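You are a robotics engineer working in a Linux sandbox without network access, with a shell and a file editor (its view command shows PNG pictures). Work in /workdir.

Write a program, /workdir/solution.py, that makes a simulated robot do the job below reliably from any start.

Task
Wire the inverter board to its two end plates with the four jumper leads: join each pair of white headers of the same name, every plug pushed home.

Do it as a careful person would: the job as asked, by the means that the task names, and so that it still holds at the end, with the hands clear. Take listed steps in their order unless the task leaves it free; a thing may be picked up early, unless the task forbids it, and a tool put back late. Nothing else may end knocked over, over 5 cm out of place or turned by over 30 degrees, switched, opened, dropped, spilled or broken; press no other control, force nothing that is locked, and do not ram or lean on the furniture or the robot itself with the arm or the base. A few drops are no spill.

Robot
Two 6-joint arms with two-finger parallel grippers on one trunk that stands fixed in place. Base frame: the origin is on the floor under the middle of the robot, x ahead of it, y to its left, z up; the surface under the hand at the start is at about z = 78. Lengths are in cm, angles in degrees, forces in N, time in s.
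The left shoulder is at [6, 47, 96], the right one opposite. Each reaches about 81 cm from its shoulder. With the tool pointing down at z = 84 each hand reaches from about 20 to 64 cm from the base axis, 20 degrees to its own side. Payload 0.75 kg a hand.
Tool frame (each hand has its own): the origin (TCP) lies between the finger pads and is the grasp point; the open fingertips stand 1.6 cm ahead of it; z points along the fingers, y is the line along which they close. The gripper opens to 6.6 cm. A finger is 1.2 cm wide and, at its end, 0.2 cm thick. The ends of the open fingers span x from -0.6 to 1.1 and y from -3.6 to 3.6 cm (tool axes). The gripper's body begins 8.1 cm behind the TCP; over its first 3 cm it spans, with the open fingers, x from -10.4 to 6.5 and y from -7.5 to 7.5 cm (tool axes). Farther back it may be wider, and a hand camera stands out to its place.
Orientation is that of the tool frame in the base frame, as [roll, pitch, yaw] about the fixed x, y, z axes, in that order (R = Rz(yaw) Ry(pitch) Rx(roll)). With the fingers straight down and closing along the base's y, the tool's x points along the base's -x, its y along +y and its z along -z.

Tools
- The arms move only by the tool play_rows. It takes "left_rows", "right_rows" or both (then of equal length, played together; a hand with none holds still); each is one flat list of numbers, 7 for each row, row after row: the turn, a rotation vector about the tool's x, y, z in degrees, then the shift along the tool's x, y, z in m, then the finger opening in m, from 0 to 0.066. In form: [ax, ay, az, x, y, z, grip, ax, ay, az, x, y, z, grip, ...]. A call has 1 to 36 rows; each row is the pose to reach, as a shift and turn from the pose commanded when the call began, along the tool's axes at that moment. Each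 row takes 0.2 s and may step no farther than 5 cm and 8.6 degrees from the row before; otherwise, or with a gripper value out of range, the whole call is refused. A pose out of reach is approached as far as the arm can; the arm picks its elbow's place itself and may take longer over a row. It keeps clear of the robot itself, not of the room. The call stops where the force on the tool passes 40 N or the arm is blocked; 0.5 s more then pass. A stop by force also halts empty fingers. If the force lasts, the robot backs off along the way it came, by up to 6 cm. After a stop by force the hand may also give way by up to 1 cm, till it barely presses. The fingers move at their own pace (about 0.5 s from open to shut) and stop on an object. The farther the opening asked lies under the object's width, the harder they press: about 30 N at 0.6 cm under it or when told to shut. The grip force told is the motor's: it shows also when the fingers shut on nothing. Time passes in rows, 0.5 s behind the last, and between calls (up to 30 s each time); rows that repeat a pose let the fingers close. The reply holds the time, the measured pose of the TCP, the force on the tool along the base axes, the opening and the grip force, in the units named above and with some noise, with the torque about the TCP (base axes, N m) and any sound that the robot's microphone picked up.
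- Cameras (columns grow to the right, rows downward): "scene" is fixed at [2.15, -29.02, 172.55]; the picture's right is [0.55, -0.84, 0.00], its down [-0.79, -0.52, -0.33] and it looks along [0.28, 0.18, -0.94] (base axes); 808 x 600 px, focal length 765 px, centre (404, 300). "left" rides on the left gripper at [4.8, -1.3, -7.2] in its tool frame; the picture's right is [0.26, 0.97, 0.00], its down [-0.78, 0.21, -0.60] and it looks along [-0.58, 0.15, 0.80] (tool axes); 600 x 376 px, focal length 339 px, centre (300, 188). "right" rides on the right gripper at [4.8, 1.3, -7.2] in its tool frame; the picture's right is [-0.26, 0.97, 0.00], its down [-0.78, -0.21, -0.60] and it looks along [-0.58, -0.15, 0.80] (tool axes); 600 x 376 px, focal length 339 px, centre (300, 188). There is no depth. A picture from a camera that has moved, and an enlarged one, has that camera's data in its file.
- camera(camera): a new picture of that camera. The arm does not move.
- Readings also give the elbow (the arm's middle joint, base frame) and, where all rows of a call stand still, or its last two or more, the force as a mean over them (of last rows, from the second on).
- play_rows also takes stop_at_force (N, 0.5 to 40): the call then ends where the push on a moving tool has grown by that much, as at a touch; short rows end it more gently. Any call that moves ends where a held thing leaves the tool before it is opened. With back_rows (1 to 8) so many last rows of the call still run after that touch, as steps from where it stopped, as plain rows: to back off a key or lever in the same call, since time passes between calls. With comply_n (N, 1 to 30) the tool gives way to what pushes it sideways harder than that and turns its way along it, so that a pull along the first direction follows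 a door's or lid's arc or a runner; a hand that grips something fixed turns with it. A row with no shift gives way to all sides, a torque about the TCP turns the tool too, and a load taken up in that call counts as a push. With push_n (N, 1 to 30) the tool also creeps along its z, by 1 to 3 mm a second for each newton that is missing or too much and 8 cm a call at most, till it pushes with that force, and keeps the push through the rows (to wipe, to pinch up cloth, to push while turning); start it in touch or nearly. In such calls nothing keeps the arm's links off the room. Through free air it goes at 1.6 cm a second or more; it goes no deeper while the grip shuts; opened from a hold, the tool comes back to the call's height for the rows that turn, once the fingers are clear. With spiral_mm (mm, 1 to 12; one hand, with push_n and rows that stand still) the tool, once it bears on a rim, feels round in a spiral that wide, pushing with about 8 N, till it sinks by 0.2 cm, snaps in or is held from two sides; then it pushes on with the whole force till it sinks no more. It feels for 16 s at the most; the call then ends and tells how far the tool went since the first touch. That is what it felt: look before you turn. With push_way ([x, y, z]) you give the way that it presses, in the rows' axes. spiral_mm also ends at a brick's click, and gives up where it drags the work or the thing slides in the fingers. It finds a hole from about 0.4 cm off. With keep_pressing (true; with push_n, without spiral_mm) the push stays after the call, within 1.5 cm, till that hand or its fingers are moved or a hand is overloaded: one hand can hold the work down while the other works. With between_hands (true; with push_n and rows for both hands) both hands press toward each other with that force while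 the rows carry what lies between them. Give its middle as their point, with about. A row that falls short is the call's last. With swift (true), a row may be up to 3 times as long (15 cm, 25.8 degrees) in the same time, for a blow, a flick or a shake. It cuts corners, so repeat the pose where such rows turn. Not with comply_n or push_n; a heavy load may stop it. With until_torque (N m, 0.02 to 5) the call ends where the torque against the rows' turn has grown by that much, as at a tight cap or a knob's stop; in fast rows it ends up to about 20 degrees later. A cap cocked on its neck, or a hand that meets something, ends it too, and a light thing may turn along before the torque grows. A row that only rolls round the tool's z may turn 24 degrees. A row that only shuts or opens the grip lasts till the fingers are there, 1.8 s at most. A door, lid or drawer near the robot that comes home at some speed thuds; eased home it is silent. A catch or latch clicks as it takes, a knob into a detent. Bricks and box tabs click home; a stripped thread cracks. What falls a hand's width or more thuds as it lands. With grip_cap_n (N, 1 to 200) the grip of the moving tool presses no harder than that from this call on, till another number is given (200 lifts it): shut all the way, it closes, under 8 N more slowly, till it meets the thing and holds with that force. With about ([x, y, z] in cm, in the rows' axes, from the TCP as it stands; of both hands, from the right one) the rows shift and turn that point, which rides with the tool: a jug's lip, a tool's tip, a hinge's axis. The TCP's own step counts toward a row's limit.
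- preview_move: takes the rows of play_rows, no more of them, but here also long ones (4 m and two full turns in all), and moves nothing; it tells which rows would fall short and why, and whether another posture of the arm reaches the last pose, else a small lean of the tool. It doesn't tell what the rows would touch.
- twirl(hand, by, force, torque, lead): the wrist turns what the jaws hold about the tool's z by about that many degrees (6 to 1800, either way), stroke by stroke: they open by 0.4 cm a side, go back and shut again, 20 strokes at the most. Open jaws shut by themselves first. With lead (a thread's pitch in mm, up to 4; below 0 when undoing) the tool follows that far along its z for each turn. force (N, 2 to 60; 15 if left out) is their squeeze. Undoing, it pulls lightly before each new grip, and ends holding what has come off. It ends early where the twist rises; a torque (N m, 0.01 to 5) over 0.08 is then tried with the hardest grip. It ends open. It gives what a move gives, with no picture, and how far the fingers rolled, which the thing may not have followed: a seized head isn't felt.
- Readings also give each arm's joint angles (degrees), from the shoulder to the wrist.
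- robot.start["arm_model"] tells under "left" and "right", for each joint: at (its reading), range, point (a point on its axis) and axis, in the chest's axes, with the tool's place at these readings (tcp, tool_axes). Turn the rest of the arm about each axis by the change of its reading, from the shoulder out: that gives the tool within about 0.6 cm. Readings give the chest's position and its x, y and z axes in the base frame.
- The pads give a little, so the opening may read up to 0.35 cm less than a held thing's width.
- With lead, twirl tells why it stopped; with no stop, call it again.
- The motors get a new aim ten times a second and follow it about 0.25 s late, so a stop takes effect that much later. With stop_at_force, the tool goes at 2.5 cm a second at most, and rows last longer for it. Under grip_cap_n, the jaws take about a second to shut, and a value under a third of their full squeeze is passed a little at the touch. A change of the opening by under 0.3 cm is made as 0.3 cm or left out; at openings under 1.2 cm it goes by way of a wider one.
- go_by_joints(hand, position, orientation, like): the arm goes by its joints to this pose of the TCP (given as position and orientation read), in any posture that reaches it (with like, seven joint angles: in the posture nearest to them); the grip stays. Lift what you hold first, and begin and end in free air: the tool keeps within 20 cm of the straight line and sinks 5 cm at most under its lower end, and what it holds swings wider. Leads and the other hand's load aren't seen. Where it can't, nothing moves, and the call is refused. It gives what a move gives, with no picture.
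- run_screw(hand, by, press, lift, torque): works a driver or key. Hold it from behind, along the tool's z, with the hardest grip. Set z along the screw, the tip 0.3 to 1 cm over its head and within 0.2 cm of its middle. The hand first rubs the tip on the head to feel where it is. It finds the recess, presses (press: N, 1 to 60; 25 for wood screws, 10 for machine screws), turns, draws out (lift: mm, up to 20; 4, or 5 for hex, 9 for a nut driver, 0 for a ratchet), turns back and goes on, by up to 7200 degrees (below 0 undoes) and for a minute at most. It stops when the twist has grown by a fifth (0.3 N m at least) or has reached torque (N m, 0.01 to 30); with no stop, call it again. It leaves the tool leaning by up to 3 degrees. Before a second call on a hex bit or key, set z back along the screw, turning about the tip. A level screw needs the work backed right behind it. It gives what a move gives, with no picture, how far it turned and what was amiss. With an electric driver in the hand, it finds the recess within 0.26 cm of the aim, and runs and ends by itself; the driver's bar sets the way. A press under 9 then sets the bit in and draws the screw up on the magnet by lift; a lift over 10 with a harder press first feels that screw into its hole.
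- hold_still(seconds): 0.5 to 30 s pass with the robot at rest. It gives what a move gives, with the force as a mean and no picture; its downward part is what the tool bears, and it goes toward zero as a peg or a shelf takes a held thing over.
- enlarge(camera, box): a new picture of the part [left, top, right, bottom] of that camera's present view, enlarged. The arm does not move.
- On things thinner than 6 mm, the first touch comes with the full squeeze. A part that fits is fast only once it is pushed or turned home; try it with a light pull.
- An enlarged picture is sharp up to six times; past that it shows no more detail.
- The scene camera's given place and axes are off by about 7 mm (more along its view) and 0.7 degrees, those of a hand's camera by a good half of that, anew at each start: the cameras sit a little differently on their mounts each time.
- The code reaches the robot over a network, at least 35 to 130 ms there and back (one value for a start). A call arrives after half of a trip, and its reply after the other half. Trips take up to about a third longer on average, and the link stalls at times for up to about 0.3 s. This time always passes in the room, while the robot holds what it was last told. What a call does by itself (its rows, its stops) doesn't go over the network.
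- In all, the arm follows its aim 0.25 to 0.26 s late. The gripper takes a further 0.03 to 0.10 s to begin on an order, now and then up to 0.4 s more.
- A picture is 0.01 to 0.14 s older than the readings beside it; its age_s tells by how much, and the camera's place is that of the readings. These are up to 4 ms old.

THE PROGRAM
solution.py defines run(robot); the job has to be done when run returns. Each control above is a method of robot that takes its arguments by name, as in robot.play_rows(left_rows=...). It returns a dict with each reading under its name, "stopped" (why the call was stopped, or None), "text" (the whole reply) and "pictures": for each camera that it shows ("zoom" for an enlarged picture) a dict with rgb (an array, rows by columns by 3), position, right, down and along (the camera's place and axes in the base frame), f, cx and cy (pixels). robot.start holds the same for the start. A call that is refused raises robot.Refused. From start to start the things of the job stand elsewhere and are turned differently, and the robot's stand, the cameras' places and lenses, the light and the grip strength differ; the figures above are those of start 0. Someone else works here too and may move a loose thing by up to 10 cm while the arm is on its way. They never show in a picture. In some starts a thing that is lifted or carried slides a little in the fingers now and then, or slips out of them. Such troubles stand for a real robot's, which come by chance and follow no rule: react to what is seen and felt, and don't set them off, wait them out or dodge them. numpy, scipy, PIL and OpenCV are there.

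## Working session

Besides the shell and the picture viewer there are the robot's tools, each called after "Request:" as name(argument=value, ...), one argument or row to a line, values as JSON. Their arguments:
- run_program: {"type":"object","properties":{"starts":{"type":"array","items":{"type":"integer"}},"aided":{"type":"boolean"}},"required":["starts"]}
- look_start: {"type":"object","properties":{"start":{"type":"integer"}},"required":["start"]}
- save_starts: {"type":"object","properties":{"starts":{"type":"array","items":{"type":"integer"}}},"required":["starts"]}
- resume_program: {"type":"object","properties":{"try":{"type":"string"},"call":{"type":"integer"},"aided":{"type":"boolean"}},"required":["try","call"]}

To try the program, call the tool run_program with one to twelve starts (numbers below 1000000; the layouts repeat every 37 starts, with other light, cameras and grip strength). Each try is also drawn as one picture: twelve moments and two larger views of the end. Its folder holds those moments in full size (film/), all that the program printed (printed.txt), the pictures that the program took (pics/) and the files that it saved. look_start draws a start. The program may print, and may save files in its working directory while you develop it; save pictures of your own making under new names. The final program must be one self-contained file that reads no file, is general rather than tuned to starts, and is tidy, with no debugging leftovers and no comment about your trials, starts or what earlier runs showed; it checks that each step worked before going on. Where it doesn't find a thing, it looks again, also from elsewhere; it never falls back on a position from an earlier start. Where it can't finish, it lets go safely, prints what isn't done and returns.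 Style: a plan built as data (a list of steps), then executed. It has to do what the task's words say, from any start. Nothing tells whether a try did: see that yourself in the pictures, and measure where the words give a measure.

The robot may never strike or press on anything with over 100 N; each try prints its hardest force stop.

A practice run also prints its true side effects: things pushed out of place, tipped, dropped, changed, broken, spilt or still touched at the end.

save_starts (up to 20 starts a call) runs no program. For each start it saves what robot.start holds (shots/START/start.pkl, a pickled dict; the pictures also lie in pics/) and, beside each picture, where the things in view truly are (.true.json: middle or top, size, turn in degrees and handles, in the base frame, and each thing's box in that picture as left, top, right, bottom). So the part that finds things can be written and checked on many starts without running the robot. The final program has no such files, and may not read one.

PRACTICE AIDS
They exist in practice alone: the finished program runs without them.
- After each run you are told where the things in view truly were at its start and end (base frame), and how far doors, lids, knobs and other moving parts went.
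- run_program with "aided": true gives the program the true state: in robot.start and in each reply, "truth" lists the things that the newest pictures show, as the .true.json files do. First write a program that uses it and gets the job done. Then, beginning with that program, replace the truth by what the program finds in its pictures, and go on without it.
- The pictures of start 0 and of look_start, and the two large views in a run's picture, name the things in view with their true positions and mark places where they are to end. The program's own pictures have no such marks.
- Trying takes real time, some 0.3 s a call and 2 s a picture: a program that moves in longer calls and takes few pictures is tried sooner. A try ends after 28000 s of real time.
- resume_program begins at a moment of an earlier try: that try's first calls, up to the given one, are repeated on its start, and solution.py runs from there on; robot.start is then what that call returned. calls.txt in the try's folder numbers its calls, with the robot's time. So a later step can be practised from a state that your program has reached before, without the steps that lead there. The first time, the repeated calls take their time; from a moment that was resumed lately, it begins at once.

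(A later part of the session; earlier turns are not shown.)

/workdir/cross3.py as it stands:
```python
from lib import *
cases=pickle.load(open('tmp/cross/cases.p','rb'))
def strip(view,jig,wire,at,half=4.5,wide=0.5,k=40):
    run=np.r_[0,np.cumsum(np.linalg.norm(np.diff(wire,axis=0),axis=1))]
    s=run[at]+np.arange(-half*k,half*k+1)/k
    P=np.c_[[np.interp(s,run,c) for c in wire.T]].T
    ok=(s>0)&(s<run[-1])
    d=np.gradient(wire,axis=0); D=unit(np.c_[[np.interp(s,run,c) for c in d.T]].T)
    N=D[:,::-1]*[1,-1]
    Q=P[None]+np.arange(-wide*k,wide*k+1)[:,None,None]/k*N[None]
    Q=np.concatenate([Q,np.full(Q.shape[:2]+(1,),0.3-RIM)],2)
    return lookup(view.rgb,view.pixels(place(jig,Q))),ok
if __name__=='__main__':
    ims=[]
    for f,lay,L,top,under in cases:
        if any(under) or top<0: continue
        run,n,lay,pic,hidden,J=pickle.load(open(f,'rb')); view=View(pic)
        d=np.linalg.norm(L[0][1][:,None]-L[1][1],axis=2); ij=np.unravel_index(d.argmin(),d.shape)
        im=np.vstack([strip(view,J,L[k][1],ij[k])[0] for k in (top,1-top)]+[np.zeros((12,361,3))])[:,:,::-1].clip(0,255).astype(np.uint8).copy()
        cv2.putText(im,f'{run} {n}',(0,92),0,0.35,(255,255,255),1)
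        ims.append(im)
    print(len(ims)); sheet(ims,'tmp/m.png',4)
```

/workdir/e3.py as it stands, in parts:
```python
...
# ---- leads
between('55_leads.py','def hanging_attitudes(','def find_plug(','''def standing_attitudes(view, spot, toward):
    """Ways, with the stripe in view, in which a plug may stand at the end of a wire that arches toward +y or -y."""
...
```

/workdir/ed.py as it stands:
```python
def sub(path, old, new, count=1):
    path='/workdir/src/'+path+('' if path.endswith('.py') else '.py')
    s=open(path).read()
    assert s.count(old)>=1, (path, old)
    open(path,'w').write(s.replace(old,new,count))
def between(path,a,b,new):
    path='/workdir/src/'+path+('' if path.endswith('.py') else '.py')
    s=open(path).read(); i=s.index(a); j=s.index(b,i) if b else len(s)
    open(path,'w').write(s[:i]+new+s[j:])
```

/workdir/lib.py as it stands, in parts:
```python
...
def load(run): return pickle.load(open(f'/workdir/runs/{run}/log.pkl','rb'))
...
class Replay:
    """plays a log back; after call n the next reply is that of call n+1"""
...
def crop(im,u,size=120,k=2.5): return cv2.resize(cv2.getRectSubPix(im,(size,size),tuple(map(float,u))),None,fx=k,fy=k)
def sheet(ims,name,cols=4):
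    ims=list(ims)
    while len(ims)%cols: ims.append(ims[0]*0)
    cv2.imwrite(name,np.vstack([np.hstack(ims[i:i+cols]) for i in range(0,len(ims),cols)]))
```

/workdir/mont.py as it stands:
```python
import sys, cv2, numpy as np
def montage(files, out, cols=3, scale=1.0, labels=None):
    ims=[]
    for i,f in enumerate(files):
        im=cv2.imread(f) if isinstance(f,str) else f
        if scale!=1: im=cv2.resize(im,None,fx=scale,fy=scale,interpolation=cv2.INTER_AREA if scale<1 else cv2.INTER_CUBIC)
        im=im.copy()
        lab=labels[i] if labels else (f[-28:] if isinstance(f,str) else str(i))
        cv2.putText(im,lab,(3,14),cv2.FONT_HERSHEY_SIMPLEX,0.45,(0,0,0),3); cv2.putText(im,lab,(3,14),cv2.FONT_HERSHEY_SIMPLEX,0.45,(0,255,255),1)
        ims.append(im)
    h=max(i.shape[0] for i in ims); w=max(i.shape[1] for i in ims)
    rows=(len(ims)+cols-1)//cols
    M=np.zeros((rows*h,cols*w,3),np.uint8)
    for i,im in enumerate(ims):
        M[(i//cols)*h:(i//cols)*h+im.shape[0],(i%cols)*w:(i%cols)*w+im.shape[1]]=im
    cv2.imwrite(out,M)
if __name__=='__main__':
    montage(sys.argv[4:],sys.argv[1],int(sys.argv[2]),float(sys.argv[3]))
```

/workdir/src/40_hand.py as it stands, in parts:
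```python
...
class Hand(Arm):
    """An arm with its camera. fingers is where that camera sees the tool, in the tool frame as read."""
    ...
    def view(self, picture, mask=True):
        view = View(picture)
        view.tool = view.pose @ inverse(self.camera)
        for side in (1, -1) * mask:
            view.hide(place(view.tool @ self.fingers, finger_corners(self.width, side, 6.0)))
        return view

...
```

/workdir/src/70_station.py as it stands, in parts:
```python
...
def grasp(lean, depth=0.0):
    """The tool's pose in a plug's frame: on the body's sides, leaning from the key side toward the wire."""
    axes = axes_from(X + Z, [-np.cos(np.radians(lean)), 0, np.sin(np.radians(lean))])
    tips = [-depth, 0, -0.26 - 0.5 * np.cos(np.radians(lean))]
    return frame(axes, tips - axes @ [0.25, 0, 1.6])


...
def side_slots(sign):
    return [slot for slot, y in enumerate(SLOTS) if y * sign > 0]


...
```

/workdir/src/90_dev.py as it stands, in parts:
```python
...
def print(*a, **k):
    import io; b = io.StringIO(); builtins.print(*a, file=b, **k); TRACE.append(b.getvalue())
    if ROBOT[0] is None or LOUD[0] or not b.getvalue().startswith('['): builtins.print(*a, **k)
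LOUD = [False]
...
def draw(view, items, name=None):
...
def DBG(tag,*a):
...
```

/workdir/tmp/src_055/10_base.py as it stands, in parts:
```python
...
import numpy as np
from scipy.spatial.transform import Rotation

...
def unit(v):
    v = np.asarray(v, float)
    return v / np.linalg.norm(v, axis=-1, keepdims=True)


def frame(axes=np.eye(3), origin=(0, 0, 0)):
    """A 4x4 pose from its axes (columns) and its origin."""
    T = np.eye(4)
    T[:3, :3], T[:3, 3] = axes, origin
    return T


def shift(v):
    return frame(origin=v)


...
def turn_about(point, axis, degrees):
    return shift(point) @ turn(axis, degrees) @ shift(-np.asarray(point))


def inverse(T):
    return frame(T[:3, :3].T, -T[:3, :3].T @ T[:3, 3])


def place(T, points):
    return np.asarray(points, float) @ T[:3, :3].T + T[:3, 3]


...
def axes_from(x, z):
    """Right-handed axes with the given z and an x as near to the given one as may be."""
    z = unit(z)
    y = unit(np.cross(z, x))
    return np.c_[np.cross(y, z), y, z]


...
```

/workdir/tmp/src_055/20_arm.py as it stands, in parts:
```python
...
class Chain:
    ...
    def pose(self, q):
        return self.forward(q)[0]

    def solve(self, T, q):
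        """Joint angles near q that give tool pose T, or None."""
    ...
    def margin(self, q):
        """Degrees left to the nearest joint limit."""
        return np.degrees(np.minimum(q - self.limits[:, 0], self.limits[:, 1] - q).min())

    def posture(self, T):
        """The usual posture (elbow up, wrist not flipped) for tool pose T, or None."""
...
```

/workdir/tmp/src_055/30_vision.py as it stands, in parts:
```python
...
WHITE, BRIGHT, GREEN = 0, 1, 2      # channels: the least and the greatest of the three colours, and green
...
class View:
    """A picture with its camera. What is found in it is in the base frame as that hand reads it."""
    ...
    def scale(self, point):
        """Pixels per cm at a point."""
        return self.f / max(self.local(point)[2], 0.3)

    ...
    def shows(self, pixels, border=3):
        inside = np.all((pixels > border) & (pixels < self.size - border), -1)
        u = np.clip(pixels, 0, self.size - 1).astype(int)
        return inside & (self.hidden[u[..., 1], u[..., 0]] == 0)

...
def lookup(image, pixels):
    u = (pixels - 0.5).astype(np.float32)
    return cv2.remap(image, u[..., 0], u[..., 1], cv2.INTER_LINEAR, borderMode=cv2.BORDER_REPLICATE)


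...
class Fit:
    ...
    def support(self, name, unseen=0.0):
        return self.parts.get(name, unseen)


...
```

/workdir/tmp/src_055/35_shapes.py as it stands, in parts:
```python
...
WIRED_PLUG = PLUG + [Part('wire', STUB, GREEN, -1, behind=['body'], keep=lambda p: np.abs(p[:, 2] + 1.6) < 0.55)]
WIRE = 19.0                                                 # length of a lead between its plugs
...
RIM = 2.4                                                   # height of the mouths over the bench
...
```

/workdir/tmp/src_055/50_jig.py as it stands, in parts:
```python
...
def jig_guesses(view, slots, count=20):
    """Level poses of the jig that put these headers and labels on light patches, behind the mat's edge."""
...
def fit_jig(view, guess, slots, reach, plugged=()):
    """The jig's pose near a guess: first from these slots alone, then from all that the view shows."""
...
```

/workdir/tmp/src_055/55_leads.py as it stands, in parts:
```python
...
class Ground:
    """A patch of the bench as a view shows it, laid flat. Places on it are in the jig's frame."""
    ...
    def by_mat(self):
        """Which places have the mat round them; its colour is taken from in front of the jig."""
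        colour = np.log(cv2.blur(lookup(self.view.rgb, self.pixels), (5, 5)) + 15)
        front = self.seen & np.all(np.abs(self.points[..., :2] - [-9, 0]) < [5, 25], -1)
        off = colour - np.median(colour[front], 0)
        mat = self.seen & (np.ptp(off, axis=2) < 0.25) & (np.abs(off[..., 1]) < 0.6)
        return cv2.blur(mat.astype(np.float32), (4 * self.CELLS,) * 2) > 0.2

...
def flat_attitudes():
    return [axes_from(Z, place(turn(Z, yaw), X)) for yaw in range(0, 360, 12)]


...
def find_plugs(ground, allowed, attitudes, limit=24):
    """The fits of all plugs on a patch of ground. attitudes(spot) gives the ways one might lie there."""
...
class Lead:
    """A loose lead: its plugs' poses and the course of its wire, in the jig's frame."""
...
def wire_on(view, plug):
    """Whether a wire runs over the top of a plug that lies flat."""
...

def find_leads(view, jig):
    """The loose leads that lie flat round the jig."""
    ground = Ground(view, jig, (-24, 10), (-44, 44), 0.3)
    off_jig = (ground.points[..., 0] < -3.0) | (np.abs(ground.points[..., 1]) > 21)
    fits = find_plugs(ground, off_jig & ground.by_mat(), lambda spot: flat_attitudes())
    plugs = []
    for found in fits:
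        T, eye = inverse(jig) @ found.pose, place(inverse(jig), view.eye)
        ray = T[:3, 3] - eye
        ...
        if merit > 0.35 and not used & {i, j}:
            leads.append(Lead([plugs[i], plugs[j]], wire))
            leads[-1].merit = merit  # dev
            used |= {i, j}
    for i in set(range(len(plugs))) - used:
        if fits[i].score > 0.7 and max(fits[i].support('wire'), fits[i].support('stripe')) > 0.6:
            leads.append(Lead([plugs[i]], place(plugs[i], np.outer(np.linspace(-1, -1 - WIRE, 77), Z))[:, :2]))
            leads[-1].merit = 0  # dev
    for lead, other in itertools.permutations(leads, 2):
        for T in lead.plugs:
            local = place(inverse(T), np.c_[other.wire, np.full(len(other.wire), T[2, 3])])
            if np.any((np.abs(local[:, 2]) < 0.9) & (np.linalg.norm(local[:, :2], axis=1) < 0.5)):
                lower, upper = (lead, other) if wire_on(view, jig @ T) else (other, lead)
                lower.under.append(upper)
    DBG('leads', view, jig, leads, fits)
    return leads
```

```bash
cd /workdir; cat > cross4.py <<'EOF'
from lib import *
cases=pickle.load(open('tmp/cross/cases.p','rb'))
def broken(view, jig, wire, other, P=0.17, rows=3,deg=2):
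    run = np.r_[0, np.cumsum(np.linalg.norm(np.diff(wire, axis=0), axis=1))]
    at = run[np.linalg.norm(wire[:, None] - other, axis=2).min(1).argmin()]
    along, across = np.arange(max(at - 6, 0.2), min(at + 6, run[-1] - 0.2), 1 / 30), np.arange(-10, 11)[:, None] / 30
    line = np.array([np.interp(along, run, column) for column in wire.T]).T
    normal = unit(line[-1] - line[0])[::-1] * [1, -1]
    def strip(offsets):
        points = line + offsets[..., None] * normal
        pixels = view.pixels(place(jig, np.dstack([points, np.full(points.shape[:2], 0.3 - RIM)])))
        return np.where(view.shows(pixels)[..., None], lookup(view.rgb, pixels), np.nan)
    apart = np.linalg.norm(line[:, None] - cv2.resize(other, (2, 400)), axis=2).min(1)
    green = strip(across + 0 * along)[..., 1]
    clear = (apart > 0.45) & np.isfinite(green).all(0)
    if clear.sum() < 90: return np.nan
    dark = np.clip(np.minimum(green[0], green[-1]) * 0.9 - green, 0, 25)[:, clear] + 1e-3
    middle = np.polyval(np.polyfit(along[clear], (dark * across).sum(0) / dark.sum(0), deg), along)
    rgb = strip(middle + across[10-rows:11+rows])
    red = rgb[..., 0] - rgb[..., 1]
    red = (red - np.nanmean(red)) / np.nanstd(red)
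    red = np.pad(red, ((0,0),(0,100)), constant_values=np.nan)
    cross = np.pad(apart < P, (0,100))
    free = np.where(np.pad(apart > 0.25, (0,100)), red, np.nan)
    k = min(range(45, 96), key=lambda k: np.nan_to_num(np.nanmean((free - np.roll(free, k, 1)) ** 2), nan=9))
    base=np.nanmean((free - np.roll(free, k, 1)) ** 2)
    pred = np.nanmean([np.roll(free, k, 1), np.roll(free, -k, 1)], 0)
    return np.array([np.nanmean((red - pred)[:, cross] ** 2), base, k/30])
if __name__=='__main__':
    import warnings; warnings.simplefilter('ignore')
    V={}
    for f,lay,L,top,under in cases:
        if any(under) or top<0: continue
        run,n,lay,pic,hidden,J=pickle.load(open(f,'rb')); view=View(pic); view.hidden=hidden
        r=[broken(view,J,L[k][1],L[1-k][1])*np.ones(3) for k in (top,1-top)]
        c=L[0][1][np.linalg.norm(L[0][1][:,None]-L[1][1],axis=2).min(1).argmin()]
        print(run,n,round(view.scale(place(J,[*c,-2]))),r[0],r[1],round(r[1][0]/r[0][0],1))
EOF
PYTHONPATH=.:$PYTHONPATH python3 cross4.py
```

```text
037_start3 227 26 [0.08 0.15 2.  ] [1.33 0.08 2.  ] 17.5
038_start16 114 18 [0.17 0.07 2.1 ] [4.86 0.22 1.87] 28.6
038_start16 199 24 [0.49 0.05 2.  ] [0.58 0.12 2.07] 1.2
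038_start16 31 18 [0.23 0.08 2.1 ] [5.42 0.19 1.87] 23.2
038_start17 137 17 [1.61 0.29 2.03] [0.54 0.52 1.87] 0.3
038_start17 43 17 [1.49 0.24 2.03] [0.31 1.38 1.67] 0.2
041_start20 35 17 [0.14 0.44 1.8 ] [2.54 0.37 2.03] 17.5
041_start23 30 18 [0.54 0.13 1.9 ] [0.4  0.09 2.07] 0.8
041_start24 64 25 [0.19 0.25 1.93] [0.7  0.04 2.  ] 3.6
042_start24 30 25 [0.1  0.21 1.93] [0.7  0.03 2.  ] 7.0
043_start20 234 25 [0.79 0.44 2.23] [0.3  0.11 1.93] 0.4
043_start20 31 17 [0.09 0.18 1.83] [1.6  1.04 1.93] 16.9
043_start23 123 18 [0.89 0.09 1.93] [0.48 0.07 2.07] 0.5
043_start23 145 18 [0.63 0.11 1.9 ] [0.42 0.08 2.07] 0.7
043_start23 240 24 [0.72 0.19 2.1 ] [1.62 0.13 1.97] 2.2
044_start29 261 25 [0.2  0.35 2.13] [1.1  0.08 1.97] 5.6
044_start30 226 24 [0.17 0.08 2.07] [0.95 0.07 2.07] 5.5
044_start31 31 25 [0.4  0.05 2.  ] [0.47 0.47 2.13] 1.2
044_start32 396 23 [1.65 0.24 1.93] [1.15 0.36 2.1 ] 0.7
044_start33 353 25 [0.12 0.08 2.07] [1.14 0.15 1.97] 9.3
045_start30 118 17 [1.42 0.15 1.9 ] [0.82 0.21 1.93] 0.6
045_start30 204 25 [0.16 0.08 2.07] [1.12 0.07 2.07] 7.0
045_start31 31 25 [0.4  0.05 2.  ] [0.45 0.52 2.13] 1.1
046_start31 31 25 [0.36 0.06 2.  ] [0.54 0.54 2.13] 1.5
048_start68 31 24 [0.59 0.08 2.  ] [0.52 0.47 2.13] 0.9
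049_start68 30 24 [0.46 0.05 2.  ] [0.6  0.47 2.2 ] 1.3
050_start68 35 24 [0.46 0.05 2.  ] [0.63 0.45 2.17] 1.4
051_start40 126 17 [nan nan nan] [nan nan nan] nan
051_start40 223 27 [0.04 0.2  2.  ] [1.2  0.07 2.  ] 30.9
051_start40 31 18 [nan nan nan] [nan nan nan] nan
051_start53 132 18 [0.08 0.09 2.13] [0.22 0.52 1.7 ] 2.9
051_start53 229 23 [0.1  0.06 1.97] [0.55 0.16 2.1 ] 5.3
051_start53 30 18 [0.3  0.05 2.1 ] [2.93 0.23 1.9 ] 9.7
051_start57 133 17 [1.02 0.8  1.57] [4.08 0.68 1.77] 4.0
051_start57 225 26 [0.85 0.08 2.1 ] [0.17 0.19 1.97] 0.2
051_start57 31 17 [0.08 0.21 1.87] [2.45 0.07 2.07] 31.1
051_start61 30 25 [0.14 0.2  1.9 ] [1.   0.04 2.  ] 7.3
052_start31 31 25 [0.35 0.04 2.  ] [0.5  0.57 2.13] 1.4
052_start53 119 18 [0.06 0.08 2.13] [0.14 0.46 1.7 ] 2.3
052_start53 216 23 [0.12 0.03 1.97] [0.62 0.13 2.1 ] 5.1
052_start53 30 18 [0.07 0.08 2.1 ] [1.77 0.42 1.83] 27.0
052_start61 30 26 [0.14 0.17 1.9 ] [1.1  0.05 2.  ] 7.8
055_start105 31 24 [0.48 0.03 1.97] [0.62 0.67 2.17] 1.3
055_start70 300 25 [0.1  0.08 2.07] [1.19 0.14 2.  ] 11.6
055_start70 31 18 [ nan 0.33 1.93] [ nan 0.36 1.97] nan
055_start98 30 26 [0.13 0.19 1.93] [0.84 0.03 2.  ] 6.5
```

```bash
cd /workdir; cat > tmp/v.py <<'EOF'
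from cross3 import *
ims=[]
for f,lay,L,top,under in cases:
    if not any(k in f for k in ('043_start20_234','051_start57_225','043_start23_240','044_start31_31','038_start16_199','055_start105_31')): continue
    run,n,lay,pic,hidden,J=pickle.load(open(f,'rb')); view=View(pic)
    d=np.linalg.norm(L[0][1][:,None]-L[1][1],axis=2); ij=np.unravel_index(d.argmin(),d.shape)
    im=np.vstack([strip(view,J,L[k][1],ij[k],7,0.5,100)[0] for k in (top,1-top)]+[np.zeros((14,1401,3))])[:,:,::-1].clip(0,255).astype(np.uint8).copy()
    cv2.putText(im,f'{run} {n} {ij[top]} {ij[1-top]}',(0,213),0,0.45,(255,255,255),1); ims.append(im)
sheet(ims,'tmp/m.png',1)
EOF
PYTHONPATH=.:$PYTHONPATH python3 tmp/v.py
```

```text
(no output)
```

View /workdir/tmp/m.png

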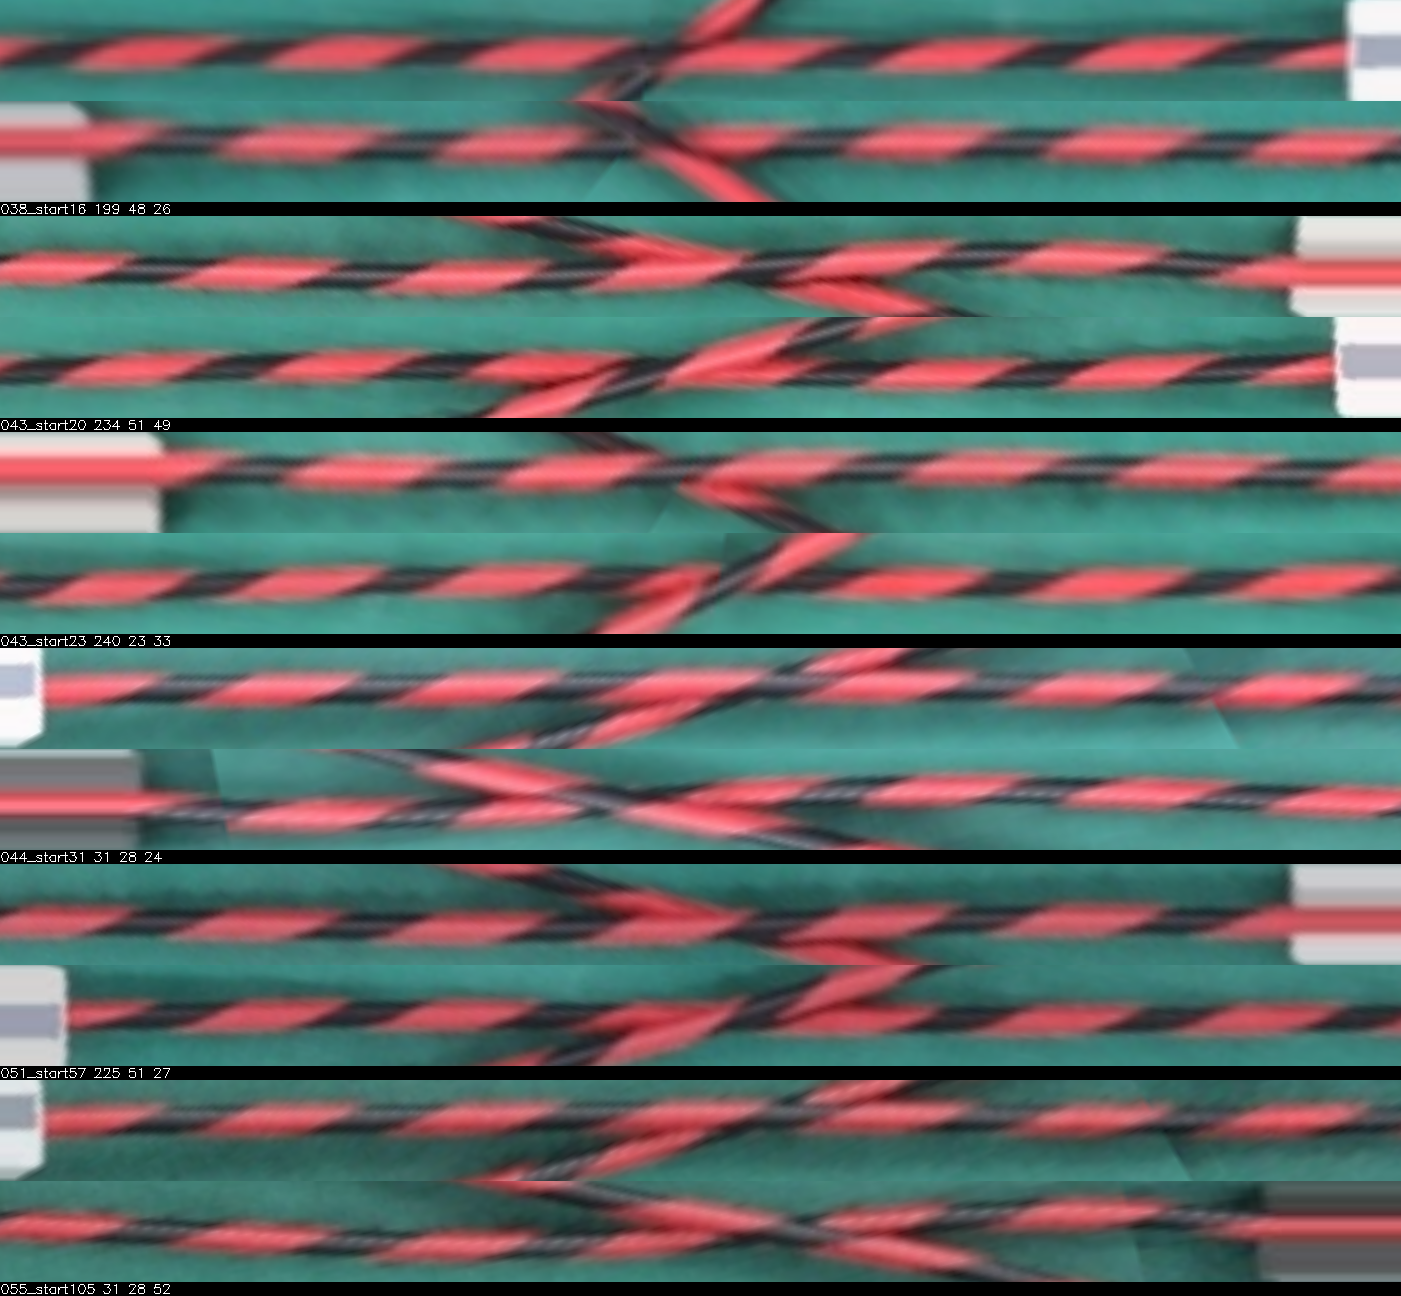

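```bash
cd /workdir; cat > cross4.py <<'EOF'
from lib import *
from scipy.optimize import least_squares
import time
cases=pickle.load(open('tmp/cross/cases.p','rb'))
def stacking(view, jig, first, second, S=1, L=3.0):
    apart = np.linalg.norm(first[:, None] - second, axis=2)
    meet = np.unravel_index(apart.argmin(), apart.shape)
    points = first[meet[0]] + np.mgrid[-L:L:0.04, -L:L:0.04].reshape(2, -1).T
    local = []
    for wire, i in zip((first, second), meet):
        way = unit(wire[min(i + 8, len(wire) - 1)] - wire[max(i - 8, 0)])
        local.append((points - wire[i]) @ np.c_[way, way[::-1] * [-1, 1]])
    pixels = view.pixels(place(jig, np.c_[points, np.full(len(points), 0.3 - RIM)]))
    ends = np.linalg.norm(points[:, None] - np.vstack([first[[0, -1]], second[[0, -1]]]), axis=2).min(1)
    near = (np.abs(np.array(local)[..., 1]).min(0) < 0.4) & view.shows(pixels) & (ends > 0.3)
    for wire in first, second:
        for e, n in ((0, 1), (-1, -2)):
            near &= (points - wire[e]) @ unit(wire[n] - wire[e]) > 0
    if near.sum()<1500: return np.nan,np.nan,None
    rgb = lookup(view.rgb, pixels[near][None])[0]
    red = np.clip(rgb[:, 0] - rgb[:, 1] + 15, 0, None)
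    red = np.minimum(red / np.percentile(red, 92), 1)
    local = [each[near].T for each in local]
    def paint(k, p):
        along, across = local[k]
        across = across - p[0] - p[1] * along - p[2] * along ** 2
        inside = np.clip(0.5 + (p[5] - np.abs(across)) / 0.1, 0, 1)
        return inside, np.clip(p[6] + 1.5 * np.cos(p[3] + along * p[4] + S * 1.2 * across / 0.15), 0, 1)
    starts = [max(([o, 0, 0, ph, np.pi, 0.14, 0.5] for o in (-0.1, 0, 0.1) for ph in np.arange(0, 6.2, 0.5)), key=lambda p: np.prod(paint(k, p), 0) @ red) for k in (0, 1)]
    def miss(p, top):
        (a, b), (c, d) = paint(top, p.reshape(2, -1)[top]), paint(1 - top, p.reshape(2, -1)[1 - top])
        return a * b + (1 - a) * c * d - red
    r = [least_squares(miss, np.ravel(starts), args=(top,), max_nfev=25) for top in (0, 1)]
    return r[0].cost, r[1].cost, r[0].x
if __name__=='__main__':
    import warnings; warnings.simplefilter('ignore')
    for f,lay,L,top,under in cases:
        if any(under) or top<0: continue
        run,n,lay,pic,hidden,J=pickle.load(open(f,'rb')); view=View(pic); view.hidden=hidden
        c=L[0][1][np.linalg.norm(L[0][1][:,None]-L[1][1],axis=2).min(1).argmin()]
        t=time.time(); r=[stacking(view,J,L[top][1],L[1-top][1],S) for S in (1,-1)]
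        print(run,n,round(view.scale(place(J,[*c,-2]))),[(round(a,1),round(b-a,1)) for a,b,x in r],round(time.time()-t,1))
EOF
PYTHONPATH=.:$PYTHONPATH python3 cross4.py | sed 's/np.float64//g'
```

```text
037_start3 227 26 [((118.5), (0.1)), ((15.9), (16.1))] 0.5
038_start16 114 18 [((136.9), (-2.3)), ((63.5), (9.9))] 0.7
038_start16 199 24 [((134.6), (3.6)), ((38.7), (-0.0))] 0.5
038_start16 31 18 [((139.9), (-2.0)), ((64.0), (9.8))] 0.5
038_start17 137 17 [((74.3), (2.3)), ((35.7), (1.1))] 0.3
038_start17 43 17 [((44.6), (1.9)), ((23.7), (0.1))] 0.6
041_start20 35 17 [((101.9), (9.7)), ((45.2), (20.0))] 0.5
041_start23 30 18 [((120.3), (-1.7)), ((54.5), (-2.2))] 0.9
041_start24 64 25 [((171.7), (-0.2)), ((28.9), (-0.6))] 0.5
042_start24 30 25 [((170.5), (-0.3)), ((29.0), (-0.7))] 0.8
043_start20 234 25 [((117.7), (-2.8)), ((24.7), (5.0))] 0.5
043_start20 31 17 [((82.4), (7.3)), ((40.9), (18.7))] 0.6
043_start23 123 18 [((128.6), (-0.1)), ((55.5), (-5.6))] 0.5
043_start23 145 18 [((129.6), (-3.4)), ((56.1), (-4.2))] 0.5
043_start23 240 24 [((134.7), (10.1)), ((33.6), (14.6))] 0.4
044_start29 261 25 [((130.0), (1.6)), ((27.1), (12.9))] 0.7
044_start30 226 24 [((136.6), (3.2)), ((33.2), (7.3))] 0.5
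044_start31 31 25 [((126.4), (3.3)), ((24.3), (8.3))] 0.4
044_start32 396 23 [((114.2), (-9.9)), ((51.8), (-22.8))] 0.3
044_start33 353 25 [((151.8), (4.9)), ((35.0), (8.6))] 0.5
045_start30 118 17 [((124.1), (-0.6)), ((76.0), (4.4))] 0.5
045_start30 204 25 [((137.1), (3.5)), ((31.7), (7.8))] 0.4
045_start31 31 25 [((124.4), (3.0)), ((24.1), (8.9))] 0.4
046_start31 31 25 [((127.5), (3.8)), ((22.7), (9.7))] 0.4
048_start68 31 24 [((119.0), (0.4)), ((26.1), (8.2))] 0.4
049_start68 30 24 [((127.3), (0.6)), ((27.8), (7.0))] 0.3
050_start68 35 24 [((129.2), (-0.8)), ((27.8), (7.2))] 0.3
051_start40 126 17 [(nan, nan), (nan, nan)] 0.0
051_start40 223 27 [((119.2), (0.3)), ((17.4), (15.8))] 0.4
051_start40 31 18 [(nan, nan), (nan, nan)] 0.0
051_start53 132 18 [((135.4), (-2.5)), ((48.4), (9.6))] 0.4
051_start53 229 23 [((139.8), (4.1)), ((34.3), (1.9))] 0.4
051_start53 30 18 [(nan, nan), (nan, nan)] 0.0
051_start57 133 17 [((63.7), (7.9)), ((27.6), (18.4))] 0.3
051_start57 225 26 [((114.4), (-2.8)), ((26.5), (5.1))] 0.3
051_start57 31 17 [((101.5), (10.1)), ((43.5), (20.4))] 0.3
051_start61 30 25 [((173.0), (-0.1)), ((42.0), (-1.3))] 0.5
052_start31 31 25 [((123.9), (1.1)), ((23.8), (7.9))] 0.4
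052_start53 119 18 [((133.5), (-3.0)), ((48.8), (9.2))] 0.5
052_start53 216 23 [((132.2), (5.3)), ((32.3), (1.6))] 0.4
052_start53 30 18 [((138.8), (-3.2)), ((51.1), (8.7))] 0.4
052_start61 30 26 [((172.0), (-0.1)), ((42.8), (-1.5))] 0.5
055_start105 31 24 [((120.2), (2.8)), ((25.0), (8.8))] 0.4
055_start70 300 25 [((148.8), (5.7)), ((29.0), (10.4))] 0.4
055_start70 31 18 [((46.5), (0.0)), ((22.4), (0.0))] 0.2
055_start98 30 26 [((176.3), (-0.6)), ((29.0), (-0.3))] 0.5
```

```bash
cd /workdir; cat > tmp/e.py <<'EOF'
from ed import sub, between
sub('10_base', "from scipy.spatial", "from scipy.optimize import least_squares\nfrom scipy.spatial")
sub('55_leads', '''def find_leads(view, jig):''', '''def red_strand(along, across, form):
    """Which places a wire covers, and where its red strand shows; form holds its course, phase, rate, radius and width."""
    across = across - np.polyval(form[:3], along)
    phase, rate, radius, width = form[3:]
    return (np.clip(0.5 + (radius - np.abs(across)) / 0.1, 0, 1),
            np.clip(width + 1.5 * np.cos(phase + rate * along - 8 * across), 0, 1))


def upper_wire(view, jig, wires):
    """Which of two wires (0 or 1) lies on top where they cross, or None where the picture does not tell.

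    The red patches of their twists are fitted both ways. Close to its plug a wire is raised, so likely on top.
    """
    apart = np.linalg.norm(wires[0][:, None] - wires[1], axis=2)
    meet = np.unravel_index(apart.argmin(), apart.shape)
    points = wires[0][meet[0]] + np.mgrid[-3:3:0.04, -3:3:0.04].reshape(2, -1).T
    pixels = view.pixels(place(jig, np.c_[points, np.full(len(points), 0.3 - RIM)]))
    ways = [unit(wire[min(i + 8, len(wire) - 1)] - wire[max(i - 8, 0)]) for wire, i in zip(wires, meet)]
    local = np.array([[(points - wire[i]) @ axis for axis in (way, way[::-1] * [-1, 1])]
                      for wire, i, way in zip(wires, meet, ways)])
    near = (np.abs(local[:, 1]).min(0) < 0.4) & view.shows(pixels)
    for wire, (end, inner) in itertools.product(wires, ((0, 1), (-1, -2))):
        near &= (points - wire[end]) @ unit(wire[inner] - wire[end]) > 0.1
    if near.sum() > 1500:
        local, rgb = local[..., near], lookup(view.rgb, pixels[near][None])[0]
        red = np.maximum(rgb[:, 0] - rgb[:, 1] + 15, 0)
        red = np.minimum(red / (np.percentile(red, 92) + 1), 1)
        forms = [[0, 0, aside, phase, np.pi, 0.14, 0.5] for aside in (-0.1, 0, 0.1) for phase in np.arange(0, 6.2, 0.5)]
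        start = np.ravel([max(forms, key=lambda form: np.prod(red_strand(*each, form), 0) @ red) for each in local])

        def misfit(both, top):
            (cover, upper), lower = (red_strand(*local[k], both.reshape(2, -1)[k]) for k in (top, 1 - top))
            return cover * upper + (1 - cover) * np.prod(lower, 0) - red

        costs = [least_squares(misfit, start, args=(top,), max_nfev=25).cost for top in (0, 1)]
        print('COSTS', np.round(costs, 1), meet) if LOUD[0] else 0  # dev
        if max(costs) > 1.14 * min(costs):
            return np.argmin(costs)
    from_plug = [min(i, len(wire) - 1 - i) * WIRE / len(wire) for wire, i in zip(wires, meet)]
    return np.argmin(from_plug) if min(from_plug) < 2.5 else None


def stack(view, jig, pair):
    """Note which of two leads lies on the other, if they touch."""
    for lead, other in pair, pair[::-1]:
        for T in lead.plugs:
            local = place(inverse(T), np.c_[other.wire, np.full(len(other.wire), T[2, 3])])
            if np.any((np.abs(local[:, 2]) < 0.9) & (np.linalg.norm(local[:, :2], axis=1) < 0.5)):
                lower, upper = (lead, other) if wire_on(view, jig @ T) else (other, lead)
                lower.under.append(upper)
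                return
    if np.linalg.norm(pair[0].wire[:, None] - pair[1].wire, axis=2).min() < 0.25:
        top = upper_wire(view, jig, [lead.wire for lead in pair])
        if top is not None:
            pair[1 - top].under.append(pair[top])


def find_leads(view, jig):''')
between('55_leads', "    for lead, other in itertools.permutations(leads, 2):", "    DBG('leads'", """    for pair in itertools.combinations(leads, 2):
        stack(view, jig, pair)
""")
EOF
PYTHONPATH=. python3 tmp/e.py; cat > cross5.py <<'EOF'
from lib import *
cases=pickle.load(open('tmp/cross/cases.p','rb'))
tally={}
for f,lay,L,top,under in cases:
    if top<0: continue
    run,n,lay,pic,hidden,J=pickle.load(open(f,'rb')); view=View(pic); view.hidden=hidden
    c=L[0][1][np.linalg.norm(L[0][1][:,None]-L[1][1],axis=2).min(1).argmin()]
    pair=[Lead(*L[top]),Lead(*L[1-top])]; stack(view,J,pair)
    v='WRONG' if pair[0].under else 'ok' if pair[1].under else 'none'
    sc=round(view.scale(place(J,[*c,-2]))); key=(v,sc>20); tally[key]=tally.get(key,0)+1
    if v!='ok': print(run,n,sc,v,under)
print(tally)
EOF
PYTHONPATH=.:$PYTHONPATH python3 cross5.py
```

```text
038_start15 120 19 WRONG (True, False)
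038_start15 31 19 WRONG (True, False)
038_start16 199 24 none (False, False)
038_start17 137 17 none (False, False)
038_start17 43 17 none (False, False)
038_start21 31 19 WRONG (False, True)
041_start23 30 18 none (False, False)
041_start24 64 25 none (False, False)
042_start24 30 25 none (False, False)
043_start23 123 18 none (False, False)
043_start23 145 18 none (False, False)
044_start32 396 23 WRONG (False, False)
045_start30 118 17 none (False, False)
051_start40 126 17 none (False, False)
051_start40 31 18 none (False, False)
051_start53 229 23 none (False, False)
051_start53 30 18 none (False, False)
051_start61 30 25 none (False, False)
052_start53 216 23 none (False, False)
052_start61 30 26 none (False, False)
055_start70 31 18 none (False, False)
055_start98 30 26 none (False, False)
{('ok', True): 34, ('ok', False): 11, ('WRONG', False): 3, ('none', True): 8, ('none', False): 10, ('WRONG', True): 1}
```

```bash
cd /workdir; sed -i 's/if min(from_plug) < 2.5 else None/if min(from_plug) < 3.5 else None/' src/55_leads.py; cat > tmp/f.py <<'EOF'
from lib import *
R=Replay('055_start98'); H={s:Hand(R,s) for s in ('left','right')}
print(np.degrees(H['left'].chain.limits).round())
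h=H['left']
for tip in (1,-1):
  print('tip',tip)
  for x in (28,31,36,41,46):
    row=[]
    for y in (-15,-5,5,15,25,35):
        best=[]
        for lean in (-18,0,15,30):
            plug=frame(axes_from(Z,tip*Y),[x,y,78.5]); T=plug@grasp(lean,0.33)
            q=h.chain.posture(T); m=-9
            if q is not None:
                m=h.chain.margin(q)
                for k in np.linspace(0,1,9)[1:]:
                    q=h.chain.solve(shift(4*k*Z)@turn_about(plug[:3,3],Y,-64*k)@T,q)
                    if q is None: m=-9; break
                    m=min(m,h.chain.margin(q))
            best.append(int(m))
        row.append('%3d%4d%4d%4d'%tuple(best))
    print(x,' | '.join(row))
EOF
PYTHONPATH=.:$PYTHONPATH python3 tmp/f.py
```

```text
[[-175.  175.]
 [-104.   70.]
 [   2.  178.]
 [-175.  175.]
 [   1.  126.]
 [-175.  175.]]
tip 1
28  -9  -9  -9  -9 |  24  13  -9  -9 |  21  29  21   8 |  11  36  33  26 | -66  27  42  36 | -79  13  24  35
31  -9  -9  -9  -9 |  23   8  -9  -9 |  20  29  19   3 |  10  36  33  25 | -65  26  42  35 | -81  15  25  37
36  -9  -9  -9  -9 |  18  -9  -9  -9 |  20  24  13  -9 |   9  35  30  20 | -61  25  40  33 | -85  15  30  41
41  -9  -9  -9  -9 |  10  -9  -9  -9 |  19  18   2  -9 |   8  32  24  14 | -56  23  36  28 | -86  13  33  37
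46  -9  -9  -9  -9 |  -9  -9  -9  -9 |  18   8  -9  -9 |   8  25  17   3 | -92  23  29  21 | -85  12  32  31
tip -1
28  -9  -9 -31 -52 |  -9 -38 -53 -74 | -41 -54 -70 -55 | -55 -69 -87 -48 | -68 -85-104 -31 | -84-106 -40   1
31  -9  -9  -9 -51 |  -9 -37 -52 -74 | -39 -53 -70 -53 | -53 -68 -86 -40 | -66 -84-102 -21 | -82-103 -25   6
36  -9  -9  -9 -49 |  -9 -34 -50 -74 | -36 -51 -69 -49 | -50 -67 -85 -30 | -63 -82 -99  -9 | -78 -96 -12  14
41  -9  -9  -9  -9 |  -9  -9 -47 -74 | -32 -48 -67 -45 | -46 -64 -84 -22 | -60 -79 -57   0 | -73 -91  -6  24
46  -9  -9  -9  -9 |  -9  -9  -9 -72 |  -9 -44 -65 -40 | -42 -61 -83 -14 | -55 -76  -9   5 | -68 -88  -2  28
```

```bash
cd /workdir; cat > tmp/f.py <<'EOF'
from lib import *
import json,os
def scan(run,n,side):
    d=f'runs/{run}/pics/'; p=json.load(open(d+f'{n:03d}_{side}.json')); rgb=cv2.imread(d+f'{n:03d}_{side}.png')[:,:,::-1].astype(np.float32)
    big=cv2.resize(rgb,None,fx=3,fy=3,interpolation=cv2.INTER_CUBIC); n+=1
    while os.path.exists(d+f'{n:03d}_zoom.json'):
        z=json.load(open(d+f'{n:03d}_zoom.json'))
        if abs(z['f']/p['f']-3)>0.01: break
        u,v=round(p['cx']*3-z['cx']),round(p['cy']*3-z['cy']); t=cv2.imread(d+f'{n:03d}_zoom.png')[:,:,::-1].astype(np.float32)
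        patch=big[v:v+376,u:u+600]; patch[:]=t*patch.mean((0,1))/t.mean((0,1)); n+=1
    return View({**p,'rgb':big,'f':p['f']*3,'cx':p['cx']*3,'cy':p['cy']*3})
if __name__=='__main__':
  ims=[]
  for run,n,side in [('056_start69',46,'left'),('056_start69',30,'left'),('056_start69',414,'right'),('056_start69',422,'right'),('056_start69',429,'right'),('056_start69',438,'left'),('056_start67',235,'right'),('056_start67',361,'right'),('056_start67',369,'right'),('056_start67',378,'right')]:
    v=scan(run,n,side); slots=side_slots(1 if side=='left' else -1)
    J=max((fit_jig(v,g,slots,0.8) for g in jig_guesses(v,slots)),key=lambda f:f.score)
    leads=find_leads(v,J.pose)
    print(run,n,round(J.score,2))
    for l in leads:
        print('   ',round(l.merit,2),len(l.under),[(T[:2,3].round(1).tolist(),'key',T[:3,0].round(2).tolist(),'tip',T[:3,2].round(1).tolist()) for T in l.plugs])
        if n>300:
            for T in l.plugs: ims.append(crop(draw(v,[(WIRED_PLUG,J.pose@T)]),v.pixels((J.pose@T)[:3,3]),100,2.5))
  sheet(ims,'tmp/m.png',5)
EOF
cp tmp/f.py scanlib.py; PYTHONPATH=.:$PYTHONPATH python3 tmp/f.py
```

```text
056_start69 46 0.6
    0.62 1 [([-14.1, 21.5], 'key', [0.01, -0.03, 1.0], 'tip', [-0.4, -0.9, -0.0]), ([-8.9, 41.5], 'key', [-0.05, 0.03, -1.0], 'tip', [0.2, 1.0, 0.0])]
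    0.53 0 [([-13.3, 5.7], 'key', [0.01, -0.02, 1.0], 'tip', [-0.1, -1.0, -0.0]), ([-13.2, 26.5], 'key', [0.02, 0.02, 1.0], 'tip', [-0.1, 1.0, -0.0])]
    0.52 0 [([-9.4, 29.7], 'key', [-0.02, 0.07, -1.0], 'tip', [0.0, 1.0, 0.1]), ([-9.6, 9.0], 'key', [0.01, -0.02, 1.0], 'tip', [0.0, -1.0, -0.0])]
056_start69 30 0.69
    0.47 0 [([-14.3, -0.5], 'key', [0.01, -0.03, 1.0], 'tip', [-0.4, -0.9, -0.0]), ([-9.1, 19.7], 'key', [-0.03, 0.06, -1.0], 'tip', [0.2, 1.0, 0.1])]
    0 0 [([-9.5, 7.8], 'key', [0.02, -0.02, 1.0], 'tip', [0.0, 1.0, 0.0])]
    0 1 [([-5.1, 4.8], 'key', [-0.05, -0.05, 1.0], 'tip', [0.3, -1.0, -0.0])]
056_start69 414 0.9
    0.69 0 [([-11.8, -21.8], 'key', [-0.0, -0.07, -1.0], 'tip', [-0.4, -0.9, 0.1]), ([-5.0, -2.3], 'key', [-0.02, -0.05, -1.0], 'tip', [0.3, 0.9, -0.1])]
056_start69 422 0.83
    0.64 0 [([-5.0, -24.2], 'key', [-0.03, -0.05, -1.0], 'tip', [0.3, 0.9, -0.1]), ([-11.8, -43.9], 'key', [0.04, -0.04, -1.0], 'tip', [-0.4, -0.9, 0.0])]
056_start69 429 0.84
    0.72 0 [([-11.7, -21.8], 'key', [-0.02, -0.08, -1.0], 'tip', [-0.4, -0.9, 0.1]), ([-4.9, -2.3], 'key', [-0.02, -0.05, -1.0], 'tip', [0.3, 0.9, -0.1])]
056_start69 438 0.83
056_start67 235 0.94
    0.86 0 [([1.2, -29.5], 'key', [-0.01, 0.0, 1.0], 'tip', [0.4, -0.9, 0.0]), ([-7.8, -10.7], 'key', [-0.03, 0.06, 1.0], 'tip', [-0.4, 0.9, -0.1])]
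    0.85 1 [([-5.4, -7.1], 'key', [-0.02, 0.02, 1.0], 'tip', [0.1, 1.0, -0.0]), ([-6.3, -27.8], 'key', [-0.01, -0.01, 1.0], 'tip', [-0.0, -1.0, -0.0])]
056_start67 361 0.91
    0.78 0 [([0.9, -31.4], 'key', [-0.92, -0.39, 0.0], 'tip', [0.4, -0.9, -0.0]), ([-3.3, -11.2], 'key', [-1.0, 0.0, 0.05], 'tip', [0.0, 1.0, 0.0])]
056_start67 369 0.91
    0.78 0 [([0.9, -31.4], 'key', [-0.92, -0.39, 0.0], 'tip', [0.4, -0.9, -0.0]), ([-3.3, -11.1], 'key', [-1.0, -0.0, 0.03], 'tip', [-0.0, 1.0, 0.0])]
056_start67 378 0.9
    0.77 0 [([0.9, -31.4], 'key', [-0.92, -0.4, 0.0], 'tip', [0.4, -0.9, -0.0]), ([-3.3, -11.2], 'key', [1.0, -0.01, -0.01], 'tip', [0.0, 1.0, -0.0])]
```

View /workdir/tmp/m.png

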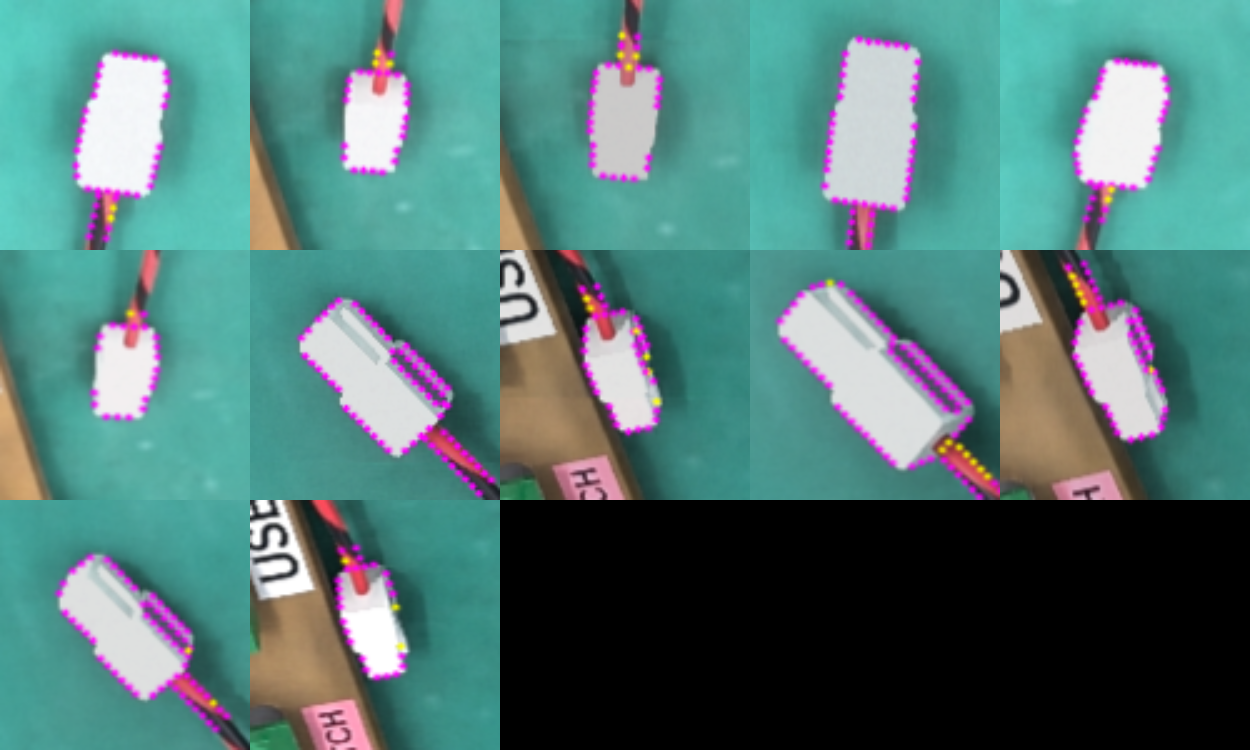

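```bash
cd /workdir; cat > tmp/f.py <<'EOF'
from scanlib import *
ims=[]
for run,n,side in [('056_start69',30,'left'),('056_start69',46,'left'),('056_start69',76,'left')]:
    v=scan(run,n,side); slots=side_slots(1)
    J=max((fit_jig(v,g,slots,0.8) for g in jig_guesses(v,slots)),key=lambda f:f.score)
    g=Ground(v,J.pose,(-24,10),(-44,54),0.3)
    for f in find_plugs(g,g.by_mat()&((g.points[...,0]<-3)|(g.points[...,1]>21)),lambda s:flat_attitudes())[:6]:
        im=crop(v.rgb[:,:,::-1].clip(0,255).astype(np.uint8),v.pixels(f.pose[:3,3]),90,2.3)
        up=frame(axes_from(Z,f.pose[:3,2]),f.pose[:3,3])
        sh=lookup(v.channels[GREEN],v.pixels(place(up,np.array([[(0.43,y,z) for z in np.linspace(-0.7,-0.15,5)] for y in (0,-.34,.34)])))).mean(1)
        cv2.putText(im,f'{n} k{f.pose[2,0]:.1f} s{f.score:.2f} {f.support("stripe"):.1f}',(2,14),0,0.45,(0,0,0),1); cv2.putText(im,str(sh.round()),(2,200),0,0.45,(0,0,0),1); ims.append(im)
ims+= [cv2.resize(cv2.imread(f'runs/056_start69/pics/{n:03d}_zoom.png'),ims[0].shape[:2]) for n in range(40,46) if os.path.exists(f'runs/056_start69/pics/{n:03d}_zoom.png')]
sheet(ims,'tmp/m.png',6)
EOF
PYTHONPATH=.:$PYTHONPATH python3 tmp/f.py
```

```text
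(no output)
```

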